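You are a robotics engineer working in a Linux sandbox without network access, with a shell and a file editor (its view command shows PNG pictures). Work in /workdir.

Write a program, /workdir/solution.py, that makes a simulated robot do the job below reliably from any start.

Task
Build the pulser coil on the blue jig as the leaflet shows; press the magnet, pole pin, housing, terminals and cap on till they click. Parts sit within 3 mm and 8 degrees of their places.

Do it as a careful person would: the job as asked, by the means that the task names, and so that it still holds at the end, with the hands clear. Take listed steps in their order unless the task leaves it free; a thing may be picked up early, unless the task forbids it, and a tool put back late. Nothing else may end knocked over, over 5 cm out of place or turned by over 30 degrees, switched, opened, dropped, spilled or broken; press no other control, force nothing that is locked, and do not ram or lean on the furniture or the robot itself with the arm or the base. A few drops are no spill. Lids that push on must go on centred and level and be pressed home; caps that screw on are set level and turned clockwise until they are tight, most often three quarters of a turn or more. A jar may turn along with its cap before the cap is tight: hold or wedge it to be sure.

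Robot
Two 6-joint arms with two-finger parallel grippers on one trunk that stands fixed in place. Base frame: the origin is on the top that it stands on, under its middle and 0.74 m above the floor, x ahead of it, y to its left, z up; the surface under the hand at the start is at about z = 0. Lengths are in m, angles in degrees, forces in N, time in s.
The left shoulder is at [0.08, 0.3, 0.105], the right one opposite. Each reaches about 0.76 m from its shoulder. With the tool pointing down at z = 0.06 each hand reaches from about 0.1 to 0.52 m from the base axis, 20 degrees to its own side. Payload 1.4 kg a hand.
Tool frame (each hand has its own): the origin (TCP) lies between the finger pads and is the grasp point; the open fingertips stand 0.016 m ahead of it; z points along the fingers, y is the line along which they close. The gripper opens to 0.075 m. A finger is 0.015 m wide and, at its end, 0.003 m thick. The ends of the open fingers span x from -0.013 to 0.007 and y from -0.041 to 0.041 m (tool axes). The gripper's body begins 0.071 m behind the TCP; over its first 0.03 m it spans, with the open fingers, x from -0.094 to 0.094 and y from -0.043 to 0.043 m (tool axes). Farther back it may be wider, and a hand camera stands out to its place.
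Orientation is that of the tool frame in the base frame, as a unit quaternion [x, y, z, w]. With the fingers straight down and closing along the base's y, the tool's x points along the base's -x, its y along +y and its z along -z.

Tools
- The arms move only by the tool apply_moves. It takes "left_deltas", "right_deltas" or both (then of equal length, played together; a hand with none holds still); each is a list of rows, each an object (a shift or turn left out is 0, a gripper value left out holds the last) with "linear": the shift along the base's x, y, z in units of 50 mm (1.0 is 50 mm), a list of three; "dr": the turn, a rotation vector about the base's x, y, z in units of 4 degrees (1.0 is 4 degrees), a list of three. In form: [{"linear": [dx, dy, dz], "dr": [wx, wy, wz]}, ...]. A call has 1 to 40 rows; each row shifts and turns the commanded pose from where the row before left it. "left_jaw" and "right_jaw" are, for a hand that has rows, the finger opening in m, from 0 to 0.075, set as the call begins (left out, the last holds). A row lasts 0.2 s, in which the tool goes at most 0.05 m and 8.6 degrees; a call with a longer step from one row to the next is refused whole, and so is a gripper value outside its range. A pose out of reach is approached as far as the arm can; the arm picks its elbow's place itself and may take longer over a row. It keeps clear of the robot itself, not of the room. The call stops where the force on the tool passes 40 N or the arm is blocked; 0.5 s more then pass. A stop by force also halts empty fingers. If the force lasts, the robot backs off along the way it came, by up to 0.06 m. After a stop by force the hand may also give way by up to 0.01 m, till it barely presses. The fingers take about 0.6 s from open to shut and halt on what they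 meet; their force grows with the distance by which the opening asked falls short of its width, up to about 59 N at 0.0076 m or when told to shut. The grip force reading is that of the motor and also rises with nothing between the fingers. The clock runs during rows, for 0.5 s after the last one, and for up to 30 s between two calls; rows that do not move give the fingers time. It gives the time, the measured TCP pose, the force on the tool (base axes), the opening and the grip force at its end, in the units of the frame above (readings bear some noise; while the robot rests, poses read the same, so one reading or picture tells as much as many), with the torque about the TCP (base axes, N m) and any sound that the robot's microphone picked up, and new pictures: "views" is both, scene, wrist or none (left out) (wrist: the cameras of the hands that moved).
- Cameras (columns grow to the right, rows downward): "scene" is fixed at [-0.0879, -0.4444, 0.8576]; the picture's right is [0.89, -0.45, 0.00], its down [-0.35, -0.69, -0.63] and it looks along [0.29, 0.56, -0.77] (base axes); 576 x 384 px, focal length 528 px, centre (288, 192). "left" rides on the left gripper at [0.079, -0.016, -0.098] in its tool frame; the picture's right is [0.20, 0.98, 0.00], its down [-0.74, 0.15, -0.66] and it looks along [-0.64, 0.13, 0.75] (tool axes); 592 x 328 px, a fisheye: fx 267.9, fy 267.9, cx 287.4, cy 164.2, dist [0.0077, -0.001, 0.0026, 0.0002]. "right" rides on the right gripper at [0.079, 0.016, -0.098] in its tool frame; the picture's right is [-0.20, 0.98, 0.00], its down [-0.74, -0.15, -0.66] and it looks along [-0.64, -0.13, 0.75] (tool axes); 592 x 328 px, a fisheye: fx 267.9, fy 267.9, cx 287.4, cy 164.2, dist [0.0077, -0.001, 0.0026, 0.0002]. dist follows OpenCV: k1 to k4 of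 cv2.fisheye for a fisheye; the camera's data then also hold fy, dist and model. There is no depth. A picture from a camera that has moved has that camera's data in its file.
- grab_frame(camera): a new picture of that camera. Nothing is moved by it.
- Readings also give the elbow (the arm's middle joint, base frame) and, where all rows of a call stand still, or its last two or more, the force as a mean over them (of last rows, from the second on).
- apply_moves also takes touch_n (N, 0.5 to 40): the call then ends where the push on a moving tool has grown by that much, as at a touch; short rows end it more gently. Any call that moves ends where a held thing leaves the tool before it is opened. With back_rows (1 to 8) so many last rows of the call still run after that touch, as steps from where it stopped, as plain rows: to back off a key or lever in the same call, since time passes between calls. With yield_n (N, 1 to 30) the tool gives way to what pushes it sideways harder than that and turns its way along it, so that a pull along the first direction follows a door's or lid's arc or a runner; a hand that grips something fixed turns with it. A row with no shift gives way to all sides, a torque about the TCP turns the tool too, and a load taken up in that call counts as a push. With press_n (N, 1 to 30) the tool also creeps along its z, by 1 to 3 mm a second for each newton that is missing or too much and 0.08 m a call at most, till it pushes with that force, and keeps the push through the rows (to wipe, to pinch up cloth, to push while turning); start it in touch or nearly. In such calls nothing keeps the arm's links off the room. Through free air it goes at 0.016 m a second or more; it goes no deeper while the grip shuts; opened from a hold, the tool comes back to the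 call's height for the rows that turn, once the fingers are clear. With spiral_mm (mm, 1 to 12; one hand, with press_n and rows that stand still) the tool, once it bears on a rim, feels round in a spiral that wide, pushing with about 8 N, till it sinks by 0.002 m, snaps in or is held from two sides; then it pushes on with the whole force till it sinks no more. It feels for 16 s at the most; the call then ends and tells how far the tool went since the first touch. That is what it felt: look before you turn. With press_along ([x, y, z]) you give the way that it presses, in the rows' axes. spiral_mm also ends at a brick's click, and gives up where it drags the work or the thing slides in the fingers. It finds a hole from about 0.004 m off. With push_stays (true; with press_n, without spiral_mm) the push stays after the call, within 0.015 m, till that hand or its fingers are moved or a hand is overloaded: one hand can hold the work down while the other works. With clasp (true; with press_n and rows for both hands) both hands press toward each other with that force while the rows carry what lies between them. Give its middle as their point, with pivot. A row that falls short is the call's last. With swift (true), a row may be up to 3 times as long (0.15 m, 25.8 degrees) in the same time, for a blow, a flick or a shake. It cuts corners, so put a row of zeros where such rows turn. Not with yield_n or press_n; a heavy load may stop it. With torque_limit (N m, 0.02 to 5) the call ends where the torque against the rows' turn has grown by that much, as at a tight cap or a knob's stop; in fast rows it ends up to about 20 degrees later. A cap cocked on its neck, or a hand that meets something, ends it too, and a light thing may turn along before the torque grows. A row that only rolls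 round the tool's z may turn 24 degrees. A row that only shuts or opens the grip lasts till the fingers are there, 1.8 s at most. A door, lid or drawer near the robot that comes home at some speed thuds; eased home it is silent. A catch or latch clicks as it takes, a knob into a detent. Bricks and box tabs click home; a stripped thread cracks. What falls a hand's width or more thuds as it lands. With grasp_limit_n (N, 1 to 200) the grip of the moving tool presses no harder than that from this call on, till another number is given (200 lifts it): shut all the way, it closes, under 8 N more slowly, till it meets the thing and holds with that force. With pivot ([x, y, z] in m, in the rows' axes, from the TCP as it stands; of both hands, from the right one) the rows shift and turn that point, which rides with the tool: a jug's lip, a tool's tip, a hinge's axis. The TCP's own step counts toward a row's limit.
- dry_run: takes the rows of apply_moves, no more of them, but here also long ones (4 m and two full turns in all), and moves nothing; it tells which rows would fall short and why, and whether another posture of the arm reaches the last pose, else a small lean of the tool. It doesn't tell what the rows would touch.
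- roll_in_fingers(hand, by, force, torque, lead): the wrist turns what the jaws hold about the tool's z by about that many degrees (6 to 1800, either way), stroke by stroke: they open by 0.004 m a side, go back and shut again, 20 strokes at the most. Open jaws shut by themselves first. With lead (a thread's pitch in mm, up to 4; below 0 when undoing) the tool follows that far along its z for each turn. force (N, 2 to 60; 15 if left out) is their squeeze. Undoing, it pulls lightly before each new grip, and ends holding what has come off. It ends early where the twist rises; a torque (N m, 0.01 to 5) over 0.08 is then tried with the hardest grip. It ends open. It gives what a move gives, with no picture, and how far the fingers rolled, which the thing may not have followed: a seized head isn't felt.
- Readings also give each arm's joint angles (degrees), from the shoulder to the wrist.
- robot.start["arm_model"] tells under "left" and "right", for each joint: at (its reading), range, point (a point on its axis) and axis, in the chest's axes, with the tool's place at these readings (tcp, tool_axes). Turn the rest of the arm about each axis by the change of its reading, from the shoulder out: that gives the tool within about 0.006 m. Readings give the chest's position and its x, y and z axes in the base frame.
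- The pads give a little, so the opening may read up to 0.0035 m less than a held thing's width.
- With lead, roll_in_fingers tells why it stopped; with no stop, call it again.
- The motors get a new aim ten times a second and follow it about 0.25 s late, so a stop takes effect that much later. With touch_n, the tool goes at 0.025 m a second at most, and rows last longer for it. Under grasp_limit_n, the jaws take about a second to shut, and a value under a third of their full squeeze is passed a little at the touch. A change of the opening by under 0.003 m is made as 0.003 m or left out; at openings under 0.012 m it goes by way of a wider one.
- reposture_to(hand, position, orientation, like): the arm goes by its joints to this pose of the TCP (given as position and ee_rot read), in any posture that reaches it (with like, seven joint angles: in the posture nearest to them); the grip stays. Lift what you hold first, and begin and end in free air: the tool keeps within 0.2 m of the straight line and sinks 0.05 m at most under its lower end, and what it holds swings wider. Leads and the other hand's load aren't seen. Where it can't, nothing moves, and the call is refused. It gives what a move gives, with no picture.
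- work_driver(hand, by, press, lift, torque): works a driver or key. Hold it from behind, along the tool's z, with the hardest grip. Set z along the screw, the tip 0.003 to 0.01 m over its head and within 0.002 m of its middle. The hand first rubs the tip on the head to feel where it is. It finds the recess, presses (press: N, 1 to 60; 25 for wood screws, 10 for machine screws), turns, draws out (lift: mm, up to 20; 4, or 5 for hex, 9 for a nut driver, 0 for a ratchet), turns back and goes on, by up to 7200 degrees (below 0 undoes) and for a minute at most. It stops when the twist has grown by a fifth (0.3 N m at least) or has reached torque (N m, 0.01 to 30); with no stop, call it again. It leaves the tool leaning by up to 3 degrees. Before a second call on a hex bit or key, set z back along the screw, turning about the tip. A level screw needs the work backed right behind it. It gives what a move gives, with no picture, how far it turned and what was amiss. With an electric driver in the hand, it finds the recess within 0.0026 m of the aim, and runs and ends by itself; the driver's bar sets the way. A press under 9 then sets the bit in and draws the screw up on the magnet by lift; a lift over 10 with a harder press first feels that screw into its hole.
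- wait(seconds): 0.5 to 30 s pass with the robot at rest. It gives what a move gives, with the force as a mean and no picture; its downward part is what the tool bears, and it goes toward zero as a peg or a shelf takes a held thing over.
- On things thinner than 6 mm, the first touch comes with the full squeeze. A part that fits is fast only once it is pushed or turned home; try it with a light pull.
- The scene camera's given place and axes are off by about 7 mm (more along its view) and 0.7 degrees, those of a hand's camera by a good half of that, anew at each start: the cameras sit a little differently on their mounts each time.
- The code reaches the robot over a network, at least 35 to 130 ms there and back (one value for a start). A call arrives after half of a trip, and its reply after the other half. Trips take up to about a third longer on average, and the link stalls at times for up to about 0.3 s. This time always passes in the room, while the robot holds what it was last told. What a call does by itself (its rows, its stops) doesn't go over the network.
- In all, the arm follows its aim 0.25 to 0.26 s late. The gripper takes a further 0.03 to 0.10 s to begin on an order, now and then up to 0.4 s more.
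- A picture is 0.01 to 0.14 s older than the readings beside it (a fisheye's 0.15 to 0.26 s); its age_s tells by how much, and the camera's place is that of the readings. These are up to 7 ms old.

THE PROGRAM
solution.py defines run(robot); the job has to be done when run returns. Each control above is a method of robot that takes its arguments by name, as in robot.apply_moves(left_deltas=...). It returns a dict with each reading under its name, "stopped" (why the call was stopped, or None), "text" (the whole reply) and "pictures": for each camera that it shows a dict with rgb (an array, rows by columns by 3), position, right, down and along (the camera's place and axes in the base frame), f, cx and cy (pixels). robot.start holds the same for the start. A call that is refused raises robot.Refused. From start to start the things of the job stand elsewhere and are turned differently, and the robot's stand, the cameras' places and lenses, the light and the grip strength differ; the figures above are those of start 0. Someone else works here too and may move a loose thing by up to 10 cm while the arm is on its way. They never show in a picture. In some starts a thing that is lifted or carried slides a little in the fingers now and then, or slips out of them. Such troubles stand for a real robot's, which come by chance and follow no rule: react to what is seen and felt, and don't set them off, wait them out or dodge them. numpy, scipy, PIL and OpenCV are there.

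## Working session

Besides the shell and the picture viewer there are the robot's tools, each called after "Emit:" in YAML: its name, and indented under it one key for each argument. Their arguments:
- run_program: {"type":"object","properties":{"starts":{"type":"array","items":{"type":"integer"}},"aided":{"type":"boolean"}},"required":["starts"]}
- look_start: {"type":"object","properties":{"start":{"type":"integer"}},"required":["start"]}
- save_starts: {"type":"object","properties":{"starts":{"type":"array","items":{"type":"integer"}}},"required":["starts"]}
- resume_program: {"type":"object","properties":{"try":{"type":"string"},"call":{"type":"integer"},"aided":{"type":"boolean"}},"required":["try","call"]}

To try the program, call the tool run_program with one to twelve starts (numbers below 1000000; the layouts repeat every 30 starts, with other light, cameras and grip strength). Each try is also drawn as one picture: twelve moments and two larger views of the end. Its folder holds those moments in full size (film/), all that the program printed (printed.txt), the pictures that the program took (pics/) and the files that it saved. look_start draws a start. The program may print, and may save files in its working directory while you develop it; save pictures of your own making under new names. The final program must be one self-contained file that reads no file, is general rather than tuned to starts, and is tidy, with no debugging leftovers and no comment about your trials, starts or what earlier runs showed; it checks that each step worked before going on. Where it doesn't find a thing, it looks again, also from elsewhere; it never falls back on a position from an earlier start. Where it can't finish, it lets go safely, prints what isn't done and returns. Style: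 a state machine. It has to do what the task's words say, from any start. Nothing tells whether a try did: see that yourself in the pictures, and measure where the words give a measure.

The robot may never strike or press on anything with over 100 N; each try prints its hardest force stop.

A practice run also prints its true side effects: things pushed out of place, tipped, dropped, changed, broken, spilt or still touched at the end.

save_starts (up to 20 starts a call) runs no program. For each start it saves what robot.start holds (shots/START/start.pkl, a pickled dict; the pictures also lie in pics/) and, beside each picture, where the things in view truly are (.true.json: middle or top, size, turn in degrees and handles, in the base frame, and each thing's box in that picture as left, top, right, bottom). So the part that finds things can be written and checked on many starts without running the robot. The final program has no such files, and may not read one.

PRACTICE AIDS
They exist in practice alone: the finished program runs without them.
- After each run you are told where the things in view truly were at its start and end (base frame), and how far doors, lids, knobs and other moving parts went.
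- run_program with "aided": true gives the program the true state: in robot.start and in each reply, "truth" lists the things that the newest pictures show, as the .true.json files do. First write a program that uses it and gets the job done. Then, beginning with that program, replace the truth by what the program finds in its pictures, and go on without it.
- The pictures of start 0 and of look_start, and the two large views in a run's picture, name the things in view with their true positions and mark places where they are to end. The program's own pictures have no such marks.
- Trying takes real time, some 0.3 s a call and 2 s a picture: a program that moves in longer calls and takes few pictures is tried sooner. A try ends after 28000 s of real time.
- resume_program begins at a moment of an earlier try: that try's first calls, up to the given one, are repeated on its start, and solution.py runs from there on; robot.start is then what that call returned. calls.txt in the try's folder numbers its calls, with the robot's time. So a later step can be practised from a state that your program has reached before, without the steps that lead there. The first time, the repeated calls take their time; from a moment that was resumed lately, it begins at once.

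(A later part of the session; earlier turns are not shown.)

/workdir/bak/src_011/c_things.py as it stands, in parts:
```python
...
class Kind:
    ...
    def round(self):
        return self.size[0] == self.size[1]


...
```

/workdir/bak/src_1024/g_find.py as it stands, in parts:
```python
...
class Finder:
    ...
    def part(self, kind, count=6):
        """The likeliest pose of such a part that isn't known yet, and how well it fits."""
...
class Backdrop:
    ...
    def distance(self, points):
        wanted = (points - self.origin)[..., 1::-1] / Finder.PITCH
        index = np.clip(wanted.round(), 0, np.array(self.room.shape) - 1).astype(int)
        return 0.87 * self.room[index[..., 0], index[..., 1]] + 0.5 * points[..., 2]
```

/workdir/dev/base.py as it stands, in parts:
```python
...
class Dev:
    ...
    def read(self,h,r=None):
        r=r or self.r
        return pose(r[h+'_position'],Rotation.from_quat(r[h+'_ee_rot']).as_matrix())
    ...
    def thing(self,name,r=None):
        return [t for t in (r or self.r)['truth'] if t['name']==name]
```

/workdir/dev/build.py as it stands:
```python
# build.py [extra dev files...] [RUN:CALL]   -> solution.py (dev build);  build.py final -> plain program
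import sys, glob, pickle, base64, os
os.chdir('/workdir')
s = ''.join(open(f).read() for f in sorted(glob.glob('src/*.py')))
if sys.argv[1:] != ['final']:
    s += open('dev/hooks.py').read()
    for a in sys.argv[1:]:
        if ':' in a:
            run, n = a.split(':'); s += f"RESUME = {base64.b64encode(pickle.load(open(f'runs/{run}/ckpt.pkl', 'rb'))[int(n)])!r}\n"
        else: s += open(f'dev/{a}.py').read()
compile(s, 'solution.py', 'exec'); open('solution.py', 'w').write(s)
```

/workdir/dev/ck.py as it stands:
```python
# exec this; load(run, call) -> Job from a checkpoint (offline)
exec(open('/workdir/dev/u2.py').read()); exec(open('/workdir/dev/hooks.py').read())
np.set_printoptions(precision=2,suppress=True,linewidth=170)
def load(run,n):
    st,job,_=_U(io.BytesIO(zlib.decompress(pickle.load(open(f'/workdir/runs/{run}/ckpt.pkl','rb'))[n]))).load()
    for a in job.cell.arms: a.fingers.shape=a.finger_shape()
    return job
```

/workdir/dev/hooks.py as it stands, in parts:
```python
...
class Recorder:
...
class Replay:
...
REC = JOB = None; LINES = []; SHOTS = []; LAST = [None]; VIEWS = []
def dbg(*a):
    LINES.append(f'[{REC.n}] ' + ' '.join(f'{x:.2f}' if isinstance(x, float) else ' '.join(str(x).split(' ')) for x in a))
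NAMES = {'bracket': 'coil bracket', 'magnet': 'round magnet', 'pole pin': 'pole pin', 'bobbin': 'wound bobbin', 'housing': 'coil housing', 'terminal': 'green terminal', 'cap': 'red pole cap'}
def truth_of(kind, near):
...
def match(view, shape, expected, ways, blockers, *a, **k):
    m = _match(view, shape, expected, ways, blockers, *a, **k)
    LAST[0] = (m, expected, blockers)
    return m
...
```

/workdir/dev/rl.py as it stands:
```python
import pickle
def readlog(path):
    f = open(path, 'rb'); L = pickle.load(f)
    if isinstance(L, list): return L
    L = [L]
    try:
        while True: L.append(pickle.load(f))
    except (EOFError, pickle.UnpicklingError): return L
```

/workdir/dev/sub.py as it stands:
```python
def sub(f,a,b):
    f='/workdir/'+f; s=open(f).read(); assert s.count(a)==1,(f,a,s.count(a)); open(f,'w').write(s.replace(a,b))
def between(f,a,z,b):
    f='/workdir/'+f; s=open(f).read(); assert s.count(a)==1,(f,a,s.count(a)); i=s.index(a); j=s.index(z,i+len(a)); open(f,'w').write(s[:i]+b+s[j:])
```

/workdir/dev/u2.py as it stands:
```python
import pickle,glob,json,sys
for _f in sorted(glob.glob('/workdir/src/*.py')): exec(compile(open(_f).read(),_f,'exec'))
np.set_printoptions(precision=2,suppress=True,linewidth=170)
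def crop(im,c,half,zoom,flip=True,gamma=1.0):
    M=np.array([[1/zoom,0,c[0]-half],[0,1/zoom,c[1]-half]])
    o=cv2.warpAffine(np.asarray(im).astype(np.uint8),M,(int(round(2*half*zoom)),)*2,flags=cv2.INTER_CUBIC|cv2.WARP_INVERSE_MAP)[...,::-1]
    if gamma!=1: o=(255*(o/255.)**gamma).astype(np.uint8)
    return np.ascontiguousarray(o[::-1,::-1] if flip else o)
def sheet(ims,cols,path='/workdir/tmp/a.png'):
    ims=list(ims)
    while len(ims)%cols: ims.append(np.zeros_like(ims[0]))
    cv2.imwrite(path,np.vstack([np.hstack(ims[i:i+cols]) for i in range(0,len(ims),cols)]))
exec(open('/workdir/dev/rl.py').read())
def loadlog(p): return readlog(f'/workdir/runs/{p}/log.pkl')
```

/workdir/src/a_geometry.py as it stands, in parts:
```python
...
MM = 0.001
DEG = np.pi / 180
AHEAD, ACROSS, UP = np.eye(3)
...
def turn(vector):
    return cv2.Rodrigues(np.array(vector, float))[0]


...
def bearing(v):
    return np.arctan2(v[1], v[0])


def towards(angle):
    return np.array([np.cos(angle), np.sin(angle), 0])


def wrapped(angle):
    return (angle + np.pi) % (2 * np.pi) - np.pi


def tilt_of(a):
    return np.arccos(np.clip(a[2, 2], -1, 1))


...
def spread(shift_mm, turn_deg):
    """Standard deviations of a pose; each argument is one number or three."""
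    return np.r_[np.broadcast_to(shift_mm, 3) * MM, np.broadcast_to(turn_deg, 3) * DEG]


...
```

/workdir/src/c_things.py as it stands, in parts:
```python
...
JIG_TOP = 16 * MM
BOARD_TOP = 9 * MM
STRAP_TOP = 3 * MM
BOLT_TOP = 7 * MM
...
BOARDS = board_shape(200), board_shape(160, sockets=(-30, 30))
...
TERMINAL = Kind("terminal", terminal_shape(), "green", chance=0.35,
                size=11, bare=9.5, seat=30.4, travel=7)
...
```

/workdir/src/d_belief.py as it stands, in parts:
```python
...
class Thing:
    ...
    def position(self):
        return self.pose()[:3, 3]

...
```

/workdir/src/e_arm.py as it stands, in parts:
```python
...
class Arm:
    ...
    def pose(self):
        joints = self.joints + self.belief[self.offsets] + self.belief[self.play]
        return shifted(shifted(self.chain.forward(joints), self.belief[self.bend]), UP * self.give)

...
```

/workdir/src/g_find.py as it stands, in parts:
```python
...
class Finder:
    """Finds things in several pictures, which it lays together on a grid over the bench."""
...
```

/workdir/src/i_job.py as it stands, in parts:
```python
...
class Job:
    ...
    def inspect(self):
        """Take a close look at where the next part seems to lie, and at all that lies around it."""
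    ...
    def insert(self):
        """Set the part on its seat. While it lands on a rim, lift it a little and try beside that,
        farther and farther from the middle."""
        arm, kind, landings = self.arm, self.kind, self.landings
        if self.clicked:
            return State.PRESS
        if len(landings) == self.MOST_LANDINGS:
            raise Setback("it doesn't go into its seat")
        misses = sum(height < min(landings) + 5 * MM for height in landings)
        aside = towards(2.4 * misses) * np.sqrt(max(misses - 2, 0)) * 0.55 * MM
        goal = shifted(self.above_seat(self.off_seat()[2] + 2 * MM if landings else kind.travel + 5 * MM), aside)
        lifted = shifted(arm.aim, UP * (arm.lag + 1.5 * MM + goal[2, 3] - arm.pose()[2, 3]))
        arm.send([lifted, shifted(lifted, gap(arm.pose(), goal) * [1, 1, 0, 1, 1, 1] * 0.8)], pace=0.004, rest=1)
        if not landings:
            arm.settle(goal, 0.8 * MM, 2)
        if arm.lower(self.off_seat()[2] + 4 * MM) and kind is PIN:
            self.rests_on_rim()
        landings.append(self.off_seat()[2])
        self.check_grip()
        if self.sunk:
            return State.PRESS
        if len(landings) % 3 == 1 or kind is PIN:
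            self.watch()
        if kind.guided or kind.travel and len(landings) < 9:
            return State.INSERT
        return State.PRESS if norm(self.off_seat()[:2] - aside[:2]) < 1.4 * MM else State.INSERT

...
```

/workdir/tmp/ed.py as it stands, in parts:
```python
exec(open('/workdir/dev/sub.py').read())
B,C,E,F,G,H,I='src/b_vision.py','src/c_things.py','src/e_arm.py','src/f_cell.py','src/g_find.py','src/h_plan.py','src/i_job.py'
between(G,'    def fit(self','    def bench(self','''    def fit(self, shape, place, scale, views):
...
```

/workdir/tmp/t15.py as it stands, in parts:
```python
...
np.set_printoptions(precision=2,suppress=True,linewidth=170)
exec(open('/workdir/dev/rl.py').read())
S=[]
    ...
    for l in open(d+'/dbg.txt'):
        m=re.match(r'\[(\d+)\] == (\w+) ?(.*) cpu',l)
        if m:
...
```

```bash
cd /workdir && cat src/g_find.py src/d_belief.py; grep "lead terminal\|boards" runs/022_start128/dbg.txt | cut -c1-150
```

```text
# -------------------------------------------------------------------------- finding things

PITCH = 2 * MM  # of the grids that are laid over the bench
SURVEYED = 0.3, 0.4  # how far the bench is searched around the jig


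def grid(middle, half, height=0.0):
    x, y = np.meshgrid(*(m + np.arange(-h, h, PITCH) for m, h in zip(middle, half)))
    return np.dstack([x, y, 0 * x + height])


def best_cover(image, points, half):
    """Where on a grid a rectangle has the image's highest mean: that mean and the rectangle's pose."""
    offsets, options = grid((0, 0), [norm(half)] * 2), []
    for heading in np.arange(0, 180, 3) * DEG:
        inside = np.float32((np.abs(offsets @ turn(UP * heading))[..., :2] < half).all(-1))
        cover = cv2.filter2D(image, -1, inside / inside.sum(), borderType=cv2.BORDER_CONSTANT)
        options.append((cover.max(), heading, cover.argmax()))
    cover, heading, index = max(options)
    return cover, pose(points.reshape(-1, 3)[index], turn(UP * heading))


def opened(mask, size):
    return cv2.morphologyEx(np.uint8(mask), cv2.MORPH_OPEN, np.ones(np.broadcast_to(size, 2), np.uint8))


def closed(mask, size):
    return 1 - opened(np.pad(1 - mask, size, constant_values=1), size)[size:-size, size:-size]


def largest_patch(mask):
    _, labels, stats, _ = cv2.connectedComponentsWithStats(np.uint8(mask))
    return np.uint8(labels == 1 + np.argmax([*stats[1:, cv2.CC_STAT_AREA], 0]))


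def spot_jig(view):
    """The rough pose of the jig, if this picture shows it."""
    points = grid((0.3, 0), (0.22, 0.3), 0.75 * JIG_TOP)
    pixels, seen = view.sees(points)
    blue = np.float32((cv2.remap(view.in_blue().rgb, pixels, None, cv2.INTER_LINEAR) > 50) & (seen > 0))
    cover, place = best_cover(cv2.GaussianBlur(blue, (0, 0), 2), points, JIG.points.max((0, 1))[:2])
    return shifted(place, UP * 0.25 * JIG_TOP) if cover > 0.7 else None


class Bench:
    """Where the bench is, where it is bare, and the wall that the leaflet makes at its back."""

    def __init__(self, origin, top, bare, walled):
        self.room, before, behind = (cv2.distanceTransform(mask, cv2.DIST_L2, 5) * PITCH
                                     for mask in (bare, 1 - walled, walled))
        self.origin, self.wall, self.top = origin, before - behind, (top > 0) & (before > 5 * MM)

    def index(self, points):
        index = np.clip((points - self.origin)[..., 1::-1] / PITCH + 0.5, 0, np.array(self.wall.shape) - 1).astype(int)
        return index[..., 0], index[..., 1]

    def bears(self, points):
        return self.top[self.index(points)]

    def wall_distance(self, points):
        """The wall is taken to lean back from its foot."""
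        return 0.87 * self.wall[self.index(points - AHEAD * 0.5 * points[..., 2:])]

    def bare_spots(self):
        """Some points of bare bench, and how much room each has."""
        rows, columns = np.array(np.nonzero(self.room[::4, ::4])) * 4
        return self.origin + np.c_[columns, rows, 0 * rows] * PITCH, self.room[rows, columns]


@dataclass(eq=False)
class Lead:
    """A place where a part seems to lie. A merit above zero seldom comes by chance."""

    LIKELY, SURE = -0.11, 0.12

    kind: Kind
    place: np.ndarray
    merit: float
    inspected: bool = False

    @property
    def promise(self):
        return self.merit + 0.1 * (not self.inspected)

    def near(self, point, reach):
        return norm((self.place[:3, 3] - point)[:2]) < reach


class Finder:
    """Finds things in several pictures, which it lays together on a grid over the bench."""

    SHIFTS = np.array([s for s in product(range(-8, 9), repeat=2) if norm(s) < 8.5]) * 1.6 * MM

    def __init__(self, cell, views, doubt, points):
        self.cell, self.views, self.doubt, self.points = cell, views, doubt, points
        self.lay_out()

    def lay_out(self):
        self.level = self.level_at(self.points)
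        self.seen = [view.sees(self.points + UP * (self.level[..., None] + BOARD_TOP)) for view in self.views]

    def level_at(self, points):
        """The height of what lies under these points."""
        return np.max([(thing.distance(points * [1, 1, 0] + UP * 2 * MM) < 0) * thing.position[2]
                       for thing in self.cell.fixtures], axis=0)

    def is_plain(self, points):
        """Whether these points are on the bench but off the strap, which is as grey as some parts."""
        return self.cell.bench.bears(points) & (self.cell.strap.distance(points * [1, 1, 0]) > 3 * MM)

    def paint(self, view, name):
        """A paint in a view, but for where the known parts are."""
        image = np.float32(view.paints[name]) / 255
        for part in self.cell.built + self.cell.loose:
            pixels = view.project(apply(part.pose(), part.shape.corners))
            if view.shows(pixels).any():
                hull = cv2.convexHull(np.int32(pixels.round()))
                cv2.polylines(cv2.fillConvexPoly(image, hull, 0), [hull], True, 0, 14 if name == "steel" else 5)
        return image

    def mosaic(self, paint):
        total = sum(cv2.remap(self.paint(view, paint), pixels, None, cv2.INTER_LINEAR) * weight
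                    for view, (pixels, weight) in zip(self.views, self.seen))
        return np.float32(total / (sum(weight for _, weight in self.seen) + 0.2))

    def best_views(self, points, count):
        """Some views that show these points well, and from different sides."""
        merits = np.array([view.sees(points)[1].mean() * (view.sees(points)[1] > 0).mean() ** 3 for view in self.views])
        eyes = np.array([view.pose[:3, 3] for view in self.views])
        merits *= self.cell.bench.wall_distance(np.linspace(eyes, points.mean(0), 20)).min(0) > 0
        rays, best = unit(eyes - points.mean(0)), []
        while len(best) < count and merits.max() > 0.05:
            best.append(self.views[merits.argmax()])
            merits = merits * np.minimum(norm(rays - rays[merits.argmax()]) / 0.6, 1)
        return best

    def fit(self, shape, place, scale, views):
        """A shape fitted to these views, how well it fits them, and the cameras' poses that suit it."""
        belief = Belief()
        thing = Thing(belief, place, scale, shape)
        cameras = [Thing(belief, view.pose, self.doubt) for view in views]
        found = [thing.find(camera, view.evened, self.cell.things, 0.15) for camera, view in zip(cameras, views)]
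        gain = sum(each.share * (each.merit - 0.3) for each in found if each)
        merit = 0.3 + gain / sum(0.4 + 0.6 * each.share if each else 1 for each in found)
        return thing, merit - 0.07 * (len(views) == 1), [camera.pose() for camera in cameras]

    def bench(self):
        bare, wood, blue, grey = (self.mosaic(paint) for paint in ("bench", "wood", "blue", "grey"))
        walled = (grey + blue > 0.6) & (self.points[..., 0] > self.cell.jig.position[0] + 0.1)
        walled = largest_patch(opened(closed(opened(walled, 5), 5), (45, 7)))
        top = closed(opened(bare + wood + blue > 0.4, 7), 45) & (norm(self.points) > TRUNK_FOOT)
        for arm in self.cell.arms:
            top &= (np.abs(self.points - arm.chain.foot)[..., :2] > ARM_FOOT).any(-1)
        return Bench(self.points[0, 0].copy(), top, np.uint8(bare > 0.4), np.maximum.accumulate(walled, axis=1))

    def find_boards(self):
        """The boards lie where rectangles of their sizes cover the most wood.
        The tall test rig stands on the wood that is left."""
        wood, details = self.mosaic("wood") - 0.5, self.mosaic("detail")
        for shape in BOARDS:
            cover, place = best_cover(wood, self.points + UP * BOARD_TOP, shape.corners.max(0)[:2])
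            if cover > 0.2:
                ends = place, place @ pose(rotation=turn(UP * np.pi))
                sockets = [shape.distance(apply(inverse(end), self.points + UP * 1.5 * BOARD_TOP)) for end in ends]
                place = ends[np.argmax([details[distance < 2 * MM].sum() for distance in sockets])]
                board = Thing(Belief(), place, spread(0, 0), shape)
                self.refit(board, spread((3, 3, 0.1), (0.05, 0.05, 1.5)))
                wood[board.distance(self.points) < 5 * MM] = -0.5
                self.cell.boards.append(board)
        behind = self.points[..., 0] > self.cell.jig.position[0]
        foot = self.points[largest_patch((wood > -0.2) & behind & (self.cell.bench.wall > 0)) > 0]
        if len(foot) > 150:
            self.cell.rig = Thing(Belief(), pose(foot.min(0) - RIG.corners.min(0)), spread(0, 0), RIG)
        self.lay_out()

    def refit(self, board, scale):
        """Make a board and the views that show its edges agree."""
        edges = apply(board.pose(), board.shape.points[:, 0])
        if views := [view for view in self.views if view.sees(edges)[1].mean() > 0.3]:
            fitted, _, cameras = self.fit(board.shape, board.place, scale, views)
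            board.place = fitted.pose()
            for view, camera in zip(views, cameras):
                view.pose = camera

    def candidates(self, kind, count):
        """Points of the bench where the pictures have a patch of a part's paint and size."""
        paint, size = self.mosaic(kind.paint), kind.radius / PITCH
        paint -= cv2.morphologyEx(paint, cv2.MORPH_OPEN, cv2.getStructuringElement(cv2.MORPH_ELLIPSE, (int(3 * size) | 1,) * 2))
        paint *= np.float32(0.3 + 0.7 * self.is_plain(self.points))
        merit = cv2.GaussianBlur(paint, (0, 0), size / 3.5) - 0.8 * cv2.GaussianBlur(paint, (0, 0), size * 1.2)
        for board in self.cell.boards:
            merit *= board.distance(self.points + UP * 2 * BOARD_TOP) > 5 * MM
        merit *= self.cell.bench.bears(self.points)
        for _ in range(count):
            index = np.unravel_index(merit.argmax(), merit.shape)
            if merit[index] < 0.04:
                return
            yield self.points[index] + UP * self.level[index]
            merit[norm(self.points - self.points[index]) < 0.9 * kind.radius] = 0

    def poses_at(self, kind, point):
        """The ways a part may lie at this point; a large one may have one side up on an edge."""
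        places = [pose(point - UP * kind.shape.lowest(pose(rotation=rest)), rest) for rest in kind.rests]
        near = norm((self.points - point)[..., :2]) < kind.radius + 4 * MM
        uphill = (self.level[near] - self.level[near].mean()) @ self.points[near]
        if not kind.round and np.ptp(self.level[near]) > 5 * MM:
            tilt = np.cross(unit(uphill), UP) * BOARD_TOP / (1.2 * kind.radius)
            places += [shifted(place, np.r_[0, 0, 6 * MM - point[2], tilt]) for place in places if place[2, 2] > 0.9]
        return places

    def glance(self, kind, place, views):
        """Slide a part's outline over these views: how well it fits at best, and where."""
        scores, spots = [], []
        for view in views:
            local = inverse(view.pose) @ place
            outline = Outline(view.evened, kind.shape, local, [])
            if len(outline.at) < 5:
                return 0, place
            shifts = self.SHIFTS * view.focal / norm(local[:3, 3])
            swept = outline.sweep(shifts)
            scores.append(swept.max() - 0.6 * swept.mean())
            spots.append(view.on_level(view.pixels(local[:3, 3]) + shifts[swept.argmax()], place[2, 3]))
        place = pose(np.median(spots, axis=0), place[:3, :3])
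        discord = 0.01 * norm(spots - place[:3, 3]).mean() / self.doubt[0]
        return np.mean(scores) - discord + (self.stands_out(kind, place, views) if kind is PIN else 0), place

    def painted(self, kind, place, views):
        """How much of a part at this place has its paint."""
        points = apply(place, kind.shape.corners * (0.5 if kind.round else 0.4))
        return np.mean([np.percentile(cv2.remap(self.paint(view, kind.paint), np.float32(view.project(points))[None],
                                                None, cv2.INTER_LINEAR), 70) for view in views])

    def stands_out(self, kind, place, views):
        """The merit of a grey part at this place for being greyer than what lies around it."""
        points, back = grid(place[:2, 3], [kind.radius + 0.03] * 2, kind.shape.lowest(place) - MM), inverse(place)
        plain, contrasts = self.is_plain(points), []
        for view in views:
            pixels, seen = view.sees(points)
            grey = cv2.remap(self.paint(view, "grey"), pixels, None, cv2.INTER_LINEAR)
            part, fringe, around = (kind.shape.hides(apply(back, view.pose[:3, 3]), apply(back, points), margin * MM)
                                    & plain & (seen > 0) for margin in (0, 2, 7))
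            contrasts.append(np.subtract(*(grey[area].sum() / (area.sum() + 8) for area in (part, around & ~fringe))))
        return 0.3 * min(np.mean(contrasts) - 0.38, 0.2)

    def settled(self, kind, part):
        """A fitted part's pose once it rests on the surface that suits it best."""
        place, slot = part.pose(), part.belief.slots[part]
        askew = min((turn_between(place[:3, :3] @ rest[2], UP) for rest in kind.rests), key=norm)
        if kind.round or norm(askew) < 4.5 * DEG:
            place = shifted(place, np.r_[0, 0, 0, askew])
        slope, options = part.belief.cov[slot[2], slot[:3]], []
        for level in (0, STRAP_TOP, BOLT_TOP, BOARD_TOP, JIG_TOP):
            rise = level - kind.shape.lowest(place)
            there = shifted(place, slope / slope[2] * rise)
            body, under = apply(there, kind.shape.points[:, 0]), np.r_[there[:2, 3], level]
            sunk = max(0, *(-thing.distance(body).min() for thing in self.cell.fixtures))
            afloat = min(level, *(abs(thing.distance(under)) for thing in self.cell.fixtures))
            options.append((rise ** 2 / slope[2] / 2 + (sunk ** 2 + afloat ** 2) / MM ** 2, there))
        return min(options, key=lambda option: option[0])

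    @staticmethod
    def hollows(place, views):
        """How plainly a housing at this place has its mouth and its middle hole where the pictures are dark."""
        half, total = HOUSING.shape.corners.max(0), 0
        for view in views:
            def light(face, *alongs):
                spots = apply(place, [face * half + AHEAD * x * MM for x in alongs])
                return np.log(cv2.remap(view.rgb, np.float32(view.project(spots))[None], None, cv2.INTER_LINEAR).mean() + 25)

            eye = unit(apply(inverse(place), view.pose[:3, 3]))
            if eye[2] > 0:
                darker = light(UP, -10, -8, 8, 10) - light(UP, -1, 1)
            else:
                walls = [light(face * np.sign(eye), 0) for face in (AHEAD, ACROSS)]
                darker = np.average(walls, weights=eye[:2] ** 2) - light(-UP, -12, -6, 6, 12)
            total += max(abs(eye[2]) - 0.15, 0) * (darker - (0.1 if eye[2] > 0 else 0.25))
        return total

    def judged(self, kind, place, views):
        """How well a part fits near this pose, and its exact pose."""
        beside = min(thing.distance(place[:3, 3]) for thing in self.cell.fixtures) < kind.radius + 5 * MM
        tilt = 7 if beside and not kind.round else 0.7
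        scale = spread((2.5, 2.5, 4 if beside else 0.5), (tilt, tilt, 6))
        part, merit, cameras = self.fit(kind.shape, place, scale, views)
        if kind is HOUSING:
            sides = [part.pose() @ pose(rotation=turn(AHEAD * angle * DEG)) for angle in (0, 90, 180, 270)]
            if index := np.argmax([self.hollows(side, views) for side in sides]):
                part, merit, cameras = self.fit(kind.shape, sides[index], scale, views)
        views = [view.moved_to(camera) for view, camera in zip(views, cameras)]
        if kind is not PIN:
            merit += min(self.painted(kind, part.pose(), views) - 0.4, 0)
        if kind.paint not in HUES:
            merit += self.stands_out(kind, part.pose(), views)
        misfit, place = self.settled(kind, part)
        merit -= 0.02 * (place[2, 2] < 0.5) + 0.004 * misfit
        among_plugs = self.cell.rig and abs(place[1, 3] - self.cell.rig.position[1]) < RIG.corners[:, 1].max()
        return Lead(kind, place, merit - kind.chance - 0.08 * bool(among_plugs))

    def leads(self, kind, count):
        """Where such a part may lie that isn't known yet, the likeliest place first."""
        fits, leads = [], []
        for point in self.candidates(kind, count * (2 if kind is PIN else 1)):
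            views = self.best_views(point + kind.shape.corners[::7] + UP * kind.height / 2, 3)
            glances = [self.glance(kind, place, views[:2]) for place in self.poses_at(kind, point) if views]
            places = [place for _, place in sorted(glances, key=lambda glance: -glance[0])]
            upright = [place for place in places[3:] if place[2, 2] > 0.9]
            fits += [self.judged(kind, place, views) for place in places[:3] + upright[:1]]
            if any(fit.merit > Lead.SURE for fit in fits):
                break
        for lead in sorted(fits, key=lambda fit: -fit.merit):
            if all(norm(gap(lead.place, other.place)[:2]) > 1.5 * kind.radius for other in leads):
                leads.append(lead)
        return leads


# ------------------------------------------------------------------- where things truly are

class Belief:
    """A Kalman filter over named groups of six small unknowns."""

    def __init__(self):
        self.slots, self.scales = {}, {}
        self.mean, self.cov = np.zeros(0), np.zeros((0, 0))

    def __getitem__(self, key):
        return self.mean[self.slots[key]]

    def state(self):
        return self.mean.copy(), self.cov.copy()

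    def restore(self, state):
        self.mean, self.cov = (each.copy() for each in state)

    def reset(self, key, scale):
        if key not in self.slots:
            self.slots[key] = np.arange(6) + len(self.mean)
            self.mean, self.cov = np.r_[self.mean, np.zeros(6)], block_diag(self.cov, np.zeros((6, 6)))
        self.scales[key] = scale
        self.fade(key, 0.0)

    def fade(self, key, keep):
        """Forget part of what is known of a group."""
        slot, keep = self.slots[key], np.broadcast_to(keep, 6)
        self.mean[slot] *= keep
        self.cov[slot] *= keep[:, None]
        self.cov[:, slot] *= keep
        self.loosen(key, self.scales[key] * np.sqrt(1 - keep ** 2))

    def loosen(self, key, scale):
        self.cov[self.slots[key], self.slots[key]] += scale ** 2

    def rates(self, where, keys):
        """How the pose where() changes with the unknowns of these groups."""
        now, rates = where(), np.zeros((6, len(self.mean)))
        for index in np.concatenate([self.slots[key] for key in set(keys)]):
            self.mean[index] += 1e-6
            rates[:, index] = gap(now, where()) * 1e6
            self.mean[index] -= 1e-6
        return rates

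    def correct(self, rates, before, after, change):
        """Take in that a quantity with these rates went from covariance before to after."""
        gain = np.linalg.solve(before, rates @ self.cov).T
        self.mean += gain @ change
        self.cov -= gain @ (before - after) @ gain.T
        self.cov = (self.cov + self.cov.T) / 2

    def measure(self, rates, error, scale):
        before = rates @ self.cov @ rates.T + np.diag(np.square(scale))
        self.correct(rates, before, 0 * before, error)


class Thing:
    """Something whose pose is known more or less, in the room or on a carrier."""

    def __init__(self, belief, place, scale, shape=None, carrier=None, kind=None):
        self.belief, self.shape, self.kind = belief, shape, kind
        self.put(place, scale, carrier)

    def put(self, place, scale, carrier=None):
        self.place, self.carrier = place, carrier
        self.belief.reset(self, scale)

    @property
    def keys(self):
        return [self] + (self.carrier.keys if self.carrier else [])

    def local(self):
        return shifted(self.place, self.belief[self])

    def pose(self):
        return self.carrier.pose() @ self.local() if self.carrier else self.local()

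    @property
    def position(self):
        return self.pose()[:3, 3]

    def distance(self, points, *options):
        return self.shape.distance(apply(inverse(self.pose()), points), *options)

    def find(self, camera, view, others, least):
        """Look for it in a camera's picture and, if that share of its outline shows, learn from it."""
        def where():
            return inverse(camera.pose()) @ self.pose()

        expected = where()
        rates = self.belief.rates(where, camera.keys + self.keys)
        ray, size = expected[:3, 3], np.ptp(self.shape.points, axis=(0, 1)).max()
        blur = norm(ray) / view.focal[0] * 0.15
        depth = (2.5 if size > 0.04 else 14) * blur / size  # a small thing's size and tilt in a picture are deceptive
        noise = block_diag(np.eye(3) * blur ** 2 + np.outer(ray, ray) * depth ** 2, np.eye(3) * (1.6 * depth) ** 2)
        before = rates @ self.belief.cov @ rates.T + noise
        ways = np.linalg.cholesky(before).T
        back, line = inverse(camera.pose()), np.linspace(camera.position, self.position, 20)
        blockers = [(other.shape, back @ other.pose(), 0.6 * MM if other.carrier and other.carrier is camera.carrier else -0.3 * MM)
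                    for other in others if other is not self and other.distance(line).min() < 0.7 * size]
        found = match(view, self.shape, expected, ways, blockers + view.blockers)
        if not found or found.score < least or found.surprise > 60:
            return None
        after = ways.T @ np.linalg.solve(found.certainty + np.eye(6), ways)
        self.belief.correct(rates, before, after, gap(expected, found.place))
        return found


[66]     boards 2 rig [123. 306. 228. 706.]
[66]     lead terminal 0.31 [-74. -80.  12.] t0
[66]     lead terminal 0.33 [-101. -135.   22.] t0
[334]     lead terminal 0.24 [ -99. -132.   16.] t0
[492]     lead terminal 0.30 [-148.   15.   12.] t0
[555]     lead terminal 0.29 [-75. -80.  12.] t0
```

```bash
cd /workdir && cat > tmp/t18.py <<'E'
exec(open('/workdir/dev/ck.py').read())
import os
for run in sorted(glob.glob('/workdir/runs/022_*')):
    run=os.path.basename(run)
    ks=sorted(pickle.load(open(f'/workdir/runs/{run}/ckpt.pkl','rb')))
    f=open(f'/workdir/runs/{run}/log.pkl','rb'); T={}
    for i in range(70):
        r=pickle.load(f)[2]
        for t in r.get('truth') or []:
            if t['name']!='yellow plug' or t['name'] not in T or t['centre'][1]<T[t['name']]['centre'][1]: T[t['name']]=t
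    tj=np.array(T['yellow plug']['centre'])-[.061,.322,0]
    for name,shape in zip(('long parts board','short parts board'),BOARDS):
        out=[];last=None
        for n in ks:
            j=load(run,n)
            b=[b for b in j.cell.boards if b.shape is shape]
            if not b: continue
            if last is not None and (b[0].place==last).all(): continue
            last=b[0].place
            R=turn(UP*-(wrapped(2*(bearing(j.cell.jig.pose()[:3,0])-np.pi/2))/2))
            e=(R@(b[0].position-j.cell.jig.position)-(T[name]['centre']-tj))[:2]*1e3
            out.append(f'{n}:{e[0]:.0f},{e[1]:.0f}')
        print(run[-3:],name[:5],*out)
E
python3 tmp/t18.py
```

```text
120 long  66:-2,4 74:-1,1 133:-1,2 180:-2,-0 276:-3,-0 352:1,0 447:1,3
120 short 66:-2,-5 276:0,-3 352:-0,-2 407:-1,1
121 long  66:-1,0 72:-0,-1 110:-1,-1 155:-3,3 305:-1,1 357:-1,-0 407:-3,0
121 short 66:-3,-2 72:-2,-2 204:-2,-1 254:-1,-5
122 long  66:-2,2 74:-1,1 113:-1,2 165:-2,2 262:-3,2 339:-4,-1 393:-2,-0
122 short 66:-1,-2 262:-1,-1 339:-2,-2 393:-2,-2
123 long  66:-2,2 114:1,1 153:-2,2 213:-1,1 265:-2,1 374:-2,2
123 short 66:-1,-2 72:-0,-2 114:-0,-0 153:-1,-2 159:0,-1 312:-1,-2 425:-1,-3 503:-1,-0
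128 long  66:-0,2 114:-1,1 163:-2,2 492:-2,1
128 short 66:0,-1 213:0,1 265:-1,0 334:-1,-1 492:1,-1 555:-1,-1
130 long  66:1,3 74:2,4 116:1,3 224:-1,4 392:1,1
130 short 66:-0,-1 171:-1,1 275:-1,-1 341:-0,-2
132 long  66:-1,3 74:-0,2 189:-1,3 430:-3,1 475:2,2 528:0,1
132 short 66:2,-1 116:1,-1 239:-0,0 289:-3,1 430:-1,0 475:0,-0 528:2,-0 592:0,-1
133 long  66:-1,2 72:-3,0 154:-2,2 214:-0,1 263:-2,-0 308:-1,1 388:2,3 451:-0,0
133 short 66:-2,-1 113:-1,-1 154:-2,-1 160:-1,-2 308:1,-3 388:-2,-2 451:-0,0 505:-0,-1
137 long  66:-2,3 72:-1,0 114:-2,-1 161:-3,3 168:-1,3 178:-2,3 188:-2,3 198:-2,4 208:-2,4 218:-1,3 228:-1,3 267:-4,2 278:-2,3 288:-2,4 298:-1,3 308:-1,3 318:-1,3
137 short 66:-3,-1 114:-3,0 267:-3,-1
148 long  66:0,1 74:-1,1 113:-5,7 164:-2,2 171:-2,1 181:-1,2 191:-1,1 201:1,1 211:2,2 221:-1,2 231:0,2 270:-1,2 281:-1,1 291:-2,2 301:-0,1 311:-1,1 321:1,2
148 short 66:-2,-2 270:-3,-3
```

```bash
cd /workdir && cat tmp/t14.py; cat dev/replay.py; grep -n "^\[3[23][0-9]\]" runs/022_start128/dbg.txt | cut -c1-220
```

```text
import sys; A=sys.argv[1:]; sys.argv=['x']
exec(open('/workdir/dev/pe.py').read())
ims=[]
for a in A:
    run,lo,hi=a.split(':'); V,S,c,f=surveyed(run); vs=[v for v in V if int(lo)<v.n<=int(hi)]; kind=KIND[NAMES[vs[0].kind]]
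    t=[t for t in truths(vs+S) if t['name']==NAMES[kind.name]][0]; print(run,[(v.n,v.hand,(v.pose[:3,3]*1e3).round(),v.project(t['centre'])) for v in vs],t['centre']*1e3,t['tilt'])
    f=Finder(c,vs,spread(1.5,.3),grid(t['centre'],(.07,.07)))
    print([(p*1e3).round() for p in f.candidates(kind,4)],[(round(l.merit*100),(l.place[:3,3]*1e3).round(),(l.place[2,:3]*10).round()) for l in f.leads(kind,2)])
    ims+=[np.ascontiguousarray(v.rgb[::-1,::-1,::-1]) for v in vs]
sheet(ims,2)
import sys, os
os.chdir('/workdir/tmp'); exec(compile(open('/workdir/solution.py').read(), '/workdir/solution.py', 'exec'))
try: run(Replay(f'/workdir/runs/{sys.argv[1]}/log.pkl'))
except Replay.End as e: print('replay ended at', e)
197:[321]     lowered off [ 0.  -0.   1.2 -0.   0.  -0.1] F [0.8 0.3 3.9] lag [ 0.6 -0.  -8.3] w 44.30
198:[321] == PRESS housing cpu 75
199:[322]     push 10 off [-0.8  0.6  0.7 -0.2 -0.1  0.1] F [-0.9 -0.5  9.5] lag [  0.9  -7.4 -26.2] w 44.30
200:[323]     push 17 off [-0.5  0.   0.3 -0.4 -0.1  0. ] F [ 1.1  0.  15.4] lag [ -0.4 -12.4 -43.9] w 44.30
201:[324]     ## apply_moves  heard: snap
202:[324]     push 23 off [-0.2 -0.1 -1.3 -0.6  0.1  0. ] F [ 0.2 -0.6 19.5] lag [ -1.9 -17.8 -58.3] w 44.30
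203:[325]     push 1 off [-0.8  1.  -0.3 -0.1  0.2  0. ] F [-0.6  0.4 -0.5] lag [ 0.8 -1.5 -2. ] w 44.30
204:[325] == RELEASE housing cpu 75
205:[327] == CHECK housing cpu 75
206:[328]   r see jig ok sc 0.82 sh 0.74 su 2 [-1.1 -0.1  0.3 -0.2  0.5  0. ] 
207:[328]   r see bracket ok sc 0.69 sh 0.33 su 5 [ 0.3  0.3 -0.8  0.   0.5  0. ]  at [-0.6 -0.2 21.7] tilt 0.3 true [ 0. -0. 22.] 0
208:[328]   r see housing ok sc 0.68 sh 0.97 su 3 [ 0.   0.2 -0.4 -0.  -1.1 -0.2]  at [-0.6 -0.3 37.9] tilt 0.4 true [ 0. -0. 38.] 0
209:[328] == INSPECT terminal cpu 76
210:[331]   r see jig ok sc 0.87 sh 0.38 su 2 [ 1.3  0.8 -1.2  0.4  0.2 -0.1] 
211:[334]   r see jig ok sc 0.87 sh 0.68 su 3 [ 0.4  0.7 -1.6  0.5  0.3  0.2] 
212:[334]     lead terminal 0.24 [ -99. -132.   16.] t0
213:[334] == GRASP terminal cpu 77
214:[336]   plan right at [ 246.9 -131.9   15.5] tilt 0 lean 0 heading 44 w 11 21 cost 2.52 risk 0.00 seat heading -257
215:[339]   r see terminal ok sc 0.73 sh 1.00 su 1 [-3.5 -2.8  5.5  0.1 -0.2  0. ]  at [ -99.7 -132.9   15.5] tilt 0.0 true [ -97. -137.   22.] 0
```

```bash
cd /workdir && cat >> dev/ck.py <<'E'
def replay(run,n):
    """Job at checkpoint n with its robot replaying the log from there."""
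    global REC,JOB
    import os; os.chdir('/workdir/tmp')
    r=Replay(f'/workdir/runs/{run}/log.pkl'); r.i=n; REC=Recorder(r); REC.n=n; JOB=load(run,n); return JOB
E
cat > tmp/t18.py <<'E'
exec(open('/workdir/dev/ck.py').read())
j=replay('022_start128',328)
_s=Finder.settled
def s(self,kind,part):
    r=_s(self,kind,part)
    if kind is TERMINAL: sl=part.belief.slots[part]; print(part.place[:3,3]*1e3,part.position*1e3,round(tilt_of(part.pose())/DEG),np.sqrt(part.belief.cov[sl[2],sl[2]])*1e3,r[0],r[1][:3,3]*1e3)
    return r
Finder.settled=s
_l=Finder.leads
def l(self,k,c):
    global F; F=self; return _l(self,k,c)
Finder.leads=l
j.inspect()
sheet([np.ascontiguousarray(v.rgb[::-1,::-1,::-1]) for v in F.views],2)
E
python3 tmp/t18.py
```

```text
[ 248.19 -130.52   12.5 ] [ 246.8  -131.98   15.72] 0 2.3469775806561475 1.5555794921601185 [ 246.89 -131.93   15.5 ]
[ 253.09 -130.34    5.35] [ 250.17 -132.18    7.02] 90 2.4448489623855045 4.499745814160779 [ 247.37 -133.91   14.35]
[ 251.86 -130.71    5.35] [ 253.19 -132.55    6.83] 90 2.4179605505540898 4.836190701714748 [ 250.27 -134.32   14.35]
```

```bash
cd /workdir && cat > tmp/t18.py <<'E'
exec(open('/workdir/dev/ck.py').read())
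import os
for run in sorted(glob.glob('/workdir/runs/022_*')+glob.glob('/workdir/runs/019_*')):
    run=os.path.basename(run)
    ks=sorted(pickle.load(open(f'/workdir/runs/{run}/ckpt.pkl','rb')))
    f=open(f'/workdir/runs/{run}/log.pkl','rb'); T={}
    for i in range(70):
        r=pickle.load(f)[2]
        for t in r.get('truth') or []: T[t['name']]=t
    j=load(run,ks[4]); out=[]
    for name,shape in zip(('long parts board','short parts board'),BOARDS):
        b=[b for b in j.cell.boards if b.shape is shape]
        out.append(b and round(wrapped(bearing(b[0].pose()[:3,0])-wrapped(2*(bearing(j.cell.jig.pose()[:3,0])-np.pi/2))/2-T[name]['turn']*DEG)/DEG))
    print(run,out)
j=replay('022_start128',328); print([(b.position*1e3,bearing(b.pose()[:3,0])/DEG) for b in j.cell.boards], j.cell.jig.position*1e3)
L=REC.robot.log
sheet([np.ascontiguousarray(L[n][2]['pictures']['right']['rgb'][::-1,::-1,::-1]) for n in (331,334)],2)
E
python3 tmp/t18.py
```

```text
Traceback (most recent call last):
  File "/workdir/tmp/t18.py", line 13, in <module>
    out.append(b and round(wrapped(bearing(b[0].pose()[:3,0])-wrapped(2*(bearing(j.cell.jig.pose()[:3,0])-np.pi/2))/2-T[name]['turn']*DEG)/DEG))
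                                                                                                                      ~~~~~~~^^^^^^^^
KeyError: 'turn'
```

```bash
cd /workdir && python3 -c "
import json,glob
d=json.load(open(glob.glob('shots/8/pics/*scene.true.json')[0]))
d=d if isinstance(d,list) else d.get('things',d)
print([t for t in d if 'short' in t['name']])"; sed -i "s/\['turn'\]/.get('yaw',T[name].get('turned',T[name].get('turn_deg')))/" tmp/t18.py; python3 tmp/t18.py
```

```text
[{'name': 'short parts board', 'centre': [0.258, -0.19, 0.009], 'size': [0.13, 0.16, 0.018], 'yaw': -89.0, 'tilt': 0, 'foot_top_z': [0.0, 0.018], 'box': [292, 163, 395, 237]}]
019_start104 [90, 91]
019_start105 [-90, 90]
019_start107 [-90, 90]
019_start109 [-90, 90]
019_start110 [90, 90]
019_start115 [90, 90]
019_start118 [-90, 90]
019_start119 [90, 90]
019_start91 [90, 90]
019_start94 [90, 90]
022_start120 [91, 90]
022_start121 [90, 90]
022_start122 [90, 90]
022_start123 [90, 89]
022_start128 [-90, 90]
022_start130 [90, 90]
022_start132 [-90, 90]
022_start133 [-90, 90]
022_start137 [-90, 90]
022_start148 [-90, 90]
[(array([360.76, 171.84,   8.99]), np.float64(177.74117232939776)), (array([ 254.62, -196.33,    9.  ]), np.float64(-1.5959238731891092))] [345.93   0.    15.79]
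```

```bash
cd /workdir && python3 - <<'E'
exec(open('dev/sub.py').read())
sub('src/g_find.py','''        for level in (0, STRAP_TOP, BOLT_TOP, BOARD_TOP, JIG_TOP):
''','''        supports = [(None, 0), (self.cell.strap, BOLT_TOP)] + [(thing, thing.position[2]) for thing in self.cell.fixtures]
        for support, level in supports:
''')
sub('src/g_find.py','''afloat = min(level, *(abs(thing.distance(under)) for thing in self.cell.fixtures))''','''afloat = min(level, abs(support.distance(under))) if support else 0''')
E
cat > tmp/t18.py <<'E'
exec(open('/workdir/dev/ck.py').read())
j=replay('022_start128',328); j.inspect(); print(j.part.position*1e3)
E
python3 tmp/t18.py; dev/q 022_start132 289 410 '##|bracket' | cut -c1-100 | head -50; python3 dev/build.py
```

```text
[ 244.6  -133.39   21.49]
[289] lead housing 0.45 [116 -148 15] t0
[289] == GRASP housing
[291] plan right at [410.9 -142.4 15.2] t0 lean 0 heading 82 39 cost 2.35 risk 0.00 seat heading 89
[294] housing ok 0.77 at [116 -148.5 15] t0.4 true [118 -147 15] 0
[298] housing ok 0.66 at [116.2 -148.3 14.9] t0.4 true [118 -147 15] 0
[305] grip 28.50 45.0 
[305] == CARRY housing
[308] housing ok 0.52 at [1.6 -1.2 71] t0.3 true [1 -0 72] 1
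[308] housing ok 0.52 at [1.6 -1.3 71.1] t0.3 true [1 -0 72] 1
[308] bracket ok 0.71 at [-0.1 -1 21.7] t0.3 true [0 -0 22] 0
[310] housing ok 0.49 at [1.6 -0.4 68.2] t0.3 true [1 -0 69] 1
[310] bracket ok 0.69 at [0.1 -1 21.7] t0.3 true [0 -0 22] 0
[310] == INSERT housing
[318] lowered off [-1.1 0.4 4.8] F5.1
[319] housing ok 0.47 at [-0.5 -1.2 42.6] t0.6 true [-1 -1 43] 0
[319] bracket ok 0.56 at [-0.1 -0.6 21.7] t0.3 true [0 -0 22] 0
[322] lowered off [0.3 0.1 4.9] F4.9
[325] lowered off [-0.3 0.1 5] F4.7
[328] lowered off [-1 1.4 5] F7.
[329] housing ok 0.52 at [-0.6 0.3 42.9] t0.3 true [-1 -0 44] 1
[329] bracket ok 0.56 at [-0.1 -0.2 21.7] t0.3 true [0 -0 22] 0
[332] lowered off [0.5 -0.5 5] F3.7
[335] lowered off [1 -0.7 5] F4.1
[338] lowered off [0.7 1.5 7.3] F4.4
[339] housing ok 0.58 at [0.3 1.5 45.1] t0.4 true [0 2 46] 0
[339] bracket ok 0.59 at [-0.6 -0.2 21.7] t0.3 true [0 -0 22] 0
[342] lowered off [0.1 -0.2 4.8] F4.9
[345] lowered off [0 0 4.9] F5.2
[348] lowered off [-1.2 0.4 4.9] F3.6
[349] housing ok 0.50 at [-1 -0.2 42.7] t0.2 true [-1 -0 44] 1
[349] bracket ok 0.57 at [-0.6 -0.2 21.8] t0.3 true [0 -0 22] 0
[352] lowered off [0.3 -0.2 4.8] F4.6
[355] lowered off [-0.2 0.9 7.2] F6.4
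[358] lowered off [-0.3 0 4.8] F6.5
[359] housing ok 0.52 at [-0.9 -0.1 42.6] t0.3 true [-1 -0 44] 1
[359] bracket ok 0.59 at [-0.5 -0.2 21.8] t0.2 true [0 -0 22] 0
[362] lowered off [0.7 -0.4 4.4] F4.1
[365] lowered off [-0.1 0.2 4.5] F3.7
[368] lowered off [0.1 -0.9 4.3] F4.9
[369] housing ok 0.51 at [-1 -0.6 42.4] t0.3 true [-1 -1 43] 0
[369] bracket ok 0.53 at [-0.5 -0.2 21.8] t0.2 true [0 -0 22] 0
[373] lowered off [-0.5 0.6 4.5] F5.1
[376] lowered off [-0.8 -0.3 4.7] F4.7
[379] lowered off [-0.1 -0.8 4.5] F5.5
[380] housing ok 0.49 at [-0.8 -0.7 42.6] t0.2 true [-1 -1 44] 1
[380] bracket ok 0.54 at [-0.5 -0.2 21.8] t0.2 true [0 -0 22] 0
[383] lowered off [0 0.5 4.8] F3.1
[386] lowered off [-1.1 -0.1 4.8] F3.8
[389] lowered off [1.3 -0.1 4.4] F4.6
[390] housing ok 0.57 at [0.5 0 42.6] t0.6 true [0 -0 43] 1
```

```bash
cd /workdir && cat > tmp/t19.py <<'E'
import re,glob,pickle,numpy as np
exec(open('/workdir/dev/rl.py').read())
for d in sorted(glob.glob('/workdir/runs/022_*')+glob.glob('/workdir/runs/019_*')):
    L=readlog(d+'/log.pkl'); on=False; out=[]
    for l in open(d+'/dbg.txt'):
        m=re.match(r'\[(\d+)\] == (\w+) ?(.*) cpu',l)
        if m: 
            on=m[2] in('INSERT','CHECK') and m[3]=='housing'
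            if on: out.append(m[2][0])
            continue
        m=re.match(r'\[(\d+)\]\s+. see housing',l)
        if m and on:
            T={t['name']:t for t in L[int(m[1])][2]['truth']}
            h,b=T['coil housing'],T['coil bracket']; e=(np.subtract(h['centre'],b['centre'])*1e3).round().astype(int)
            out.append(f"{e[0]},{e[1]},{e[2]-16}/{(h['yaw']-b['yaw']+90)%180-90:.0f}")
    print(d[-3:],*out)
E
python3 tmp/t19.py
```

```text
104 I -1,1,5/0 C 0,0,0/0
105 I 0,1,6/-1 0,0,6/-1 0,0,6/-1 C 0,0,0/-1
107
109 I 0,0,5/-1 C 0,0,0/-1
110 I -1,0,5/0 1,3,8/0 2,1,8/0 1,1,8/0 1,2,8/0 1,2,8/0 1,1,8/0 1,2,8/0 2,0,8/0 2,2,8/0 I C 0,0,0/0
115 I -2,0,26/0 0,1,5/0 -1,1,5/0 C 0,0,0/0
118
119 I 1,0,5/0 C 0,0,0/0
t91
t94 I -1,1,5/0 C 0,0,0/0
120 I 1,1,5/0 0,0,5/0 -1,0,5/0 C 0,0,0/0
121 I -1,0,6/0 C 0,0,0/0
122 I -1,-1,5/0 2,0,8/0 0,-1,5/0 -1,-1,6/0 C 0,0,0/0
123 I -1,0,5/0 0,1,8/0 C 0,0,0/0
128 I 1,0,5/0 0,-1,5/0 0,-1,5/0 C 0,0,0/0
130 I -1,1,6/0 0,0,6/0 C 0,0,0/0
132 I -1,-1,5/1 -1,0,6/1 0,2,8/1 -1,0,6/1 -1,0,6/1 -1,-1,5/1 -1,-1,6/1 0,0,5/1 0,0,5/1 -1,1,8/2 I C 0,0,0/0
133 I 1,2,8/0 0,0,5/0 0,1,6/1 0,1,5/0 C 0,0,0/0
137
148
```

```bash
cd /workdir && python3 - <<'E'
exec(open('dev/sub.py').read())
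sub('src/i_job.py','''        aside = towards(2.4 * misses) * np.sqrt(max(misses - 2, 0)) * 0.55 * MM
''','''        aside = np.r_[towards(2.4 * misses), UP * np.sin(1.7 * misses)] * spread(0.5, 0.4) * np.sqrt(max(misses - 2, 0))
''')
E
python3 dev/build.py aid && timeout 500 python3 dev/fake.py 011_start33 | tail -3; python3 dev/build.py
```

```text
The coil is built.
```

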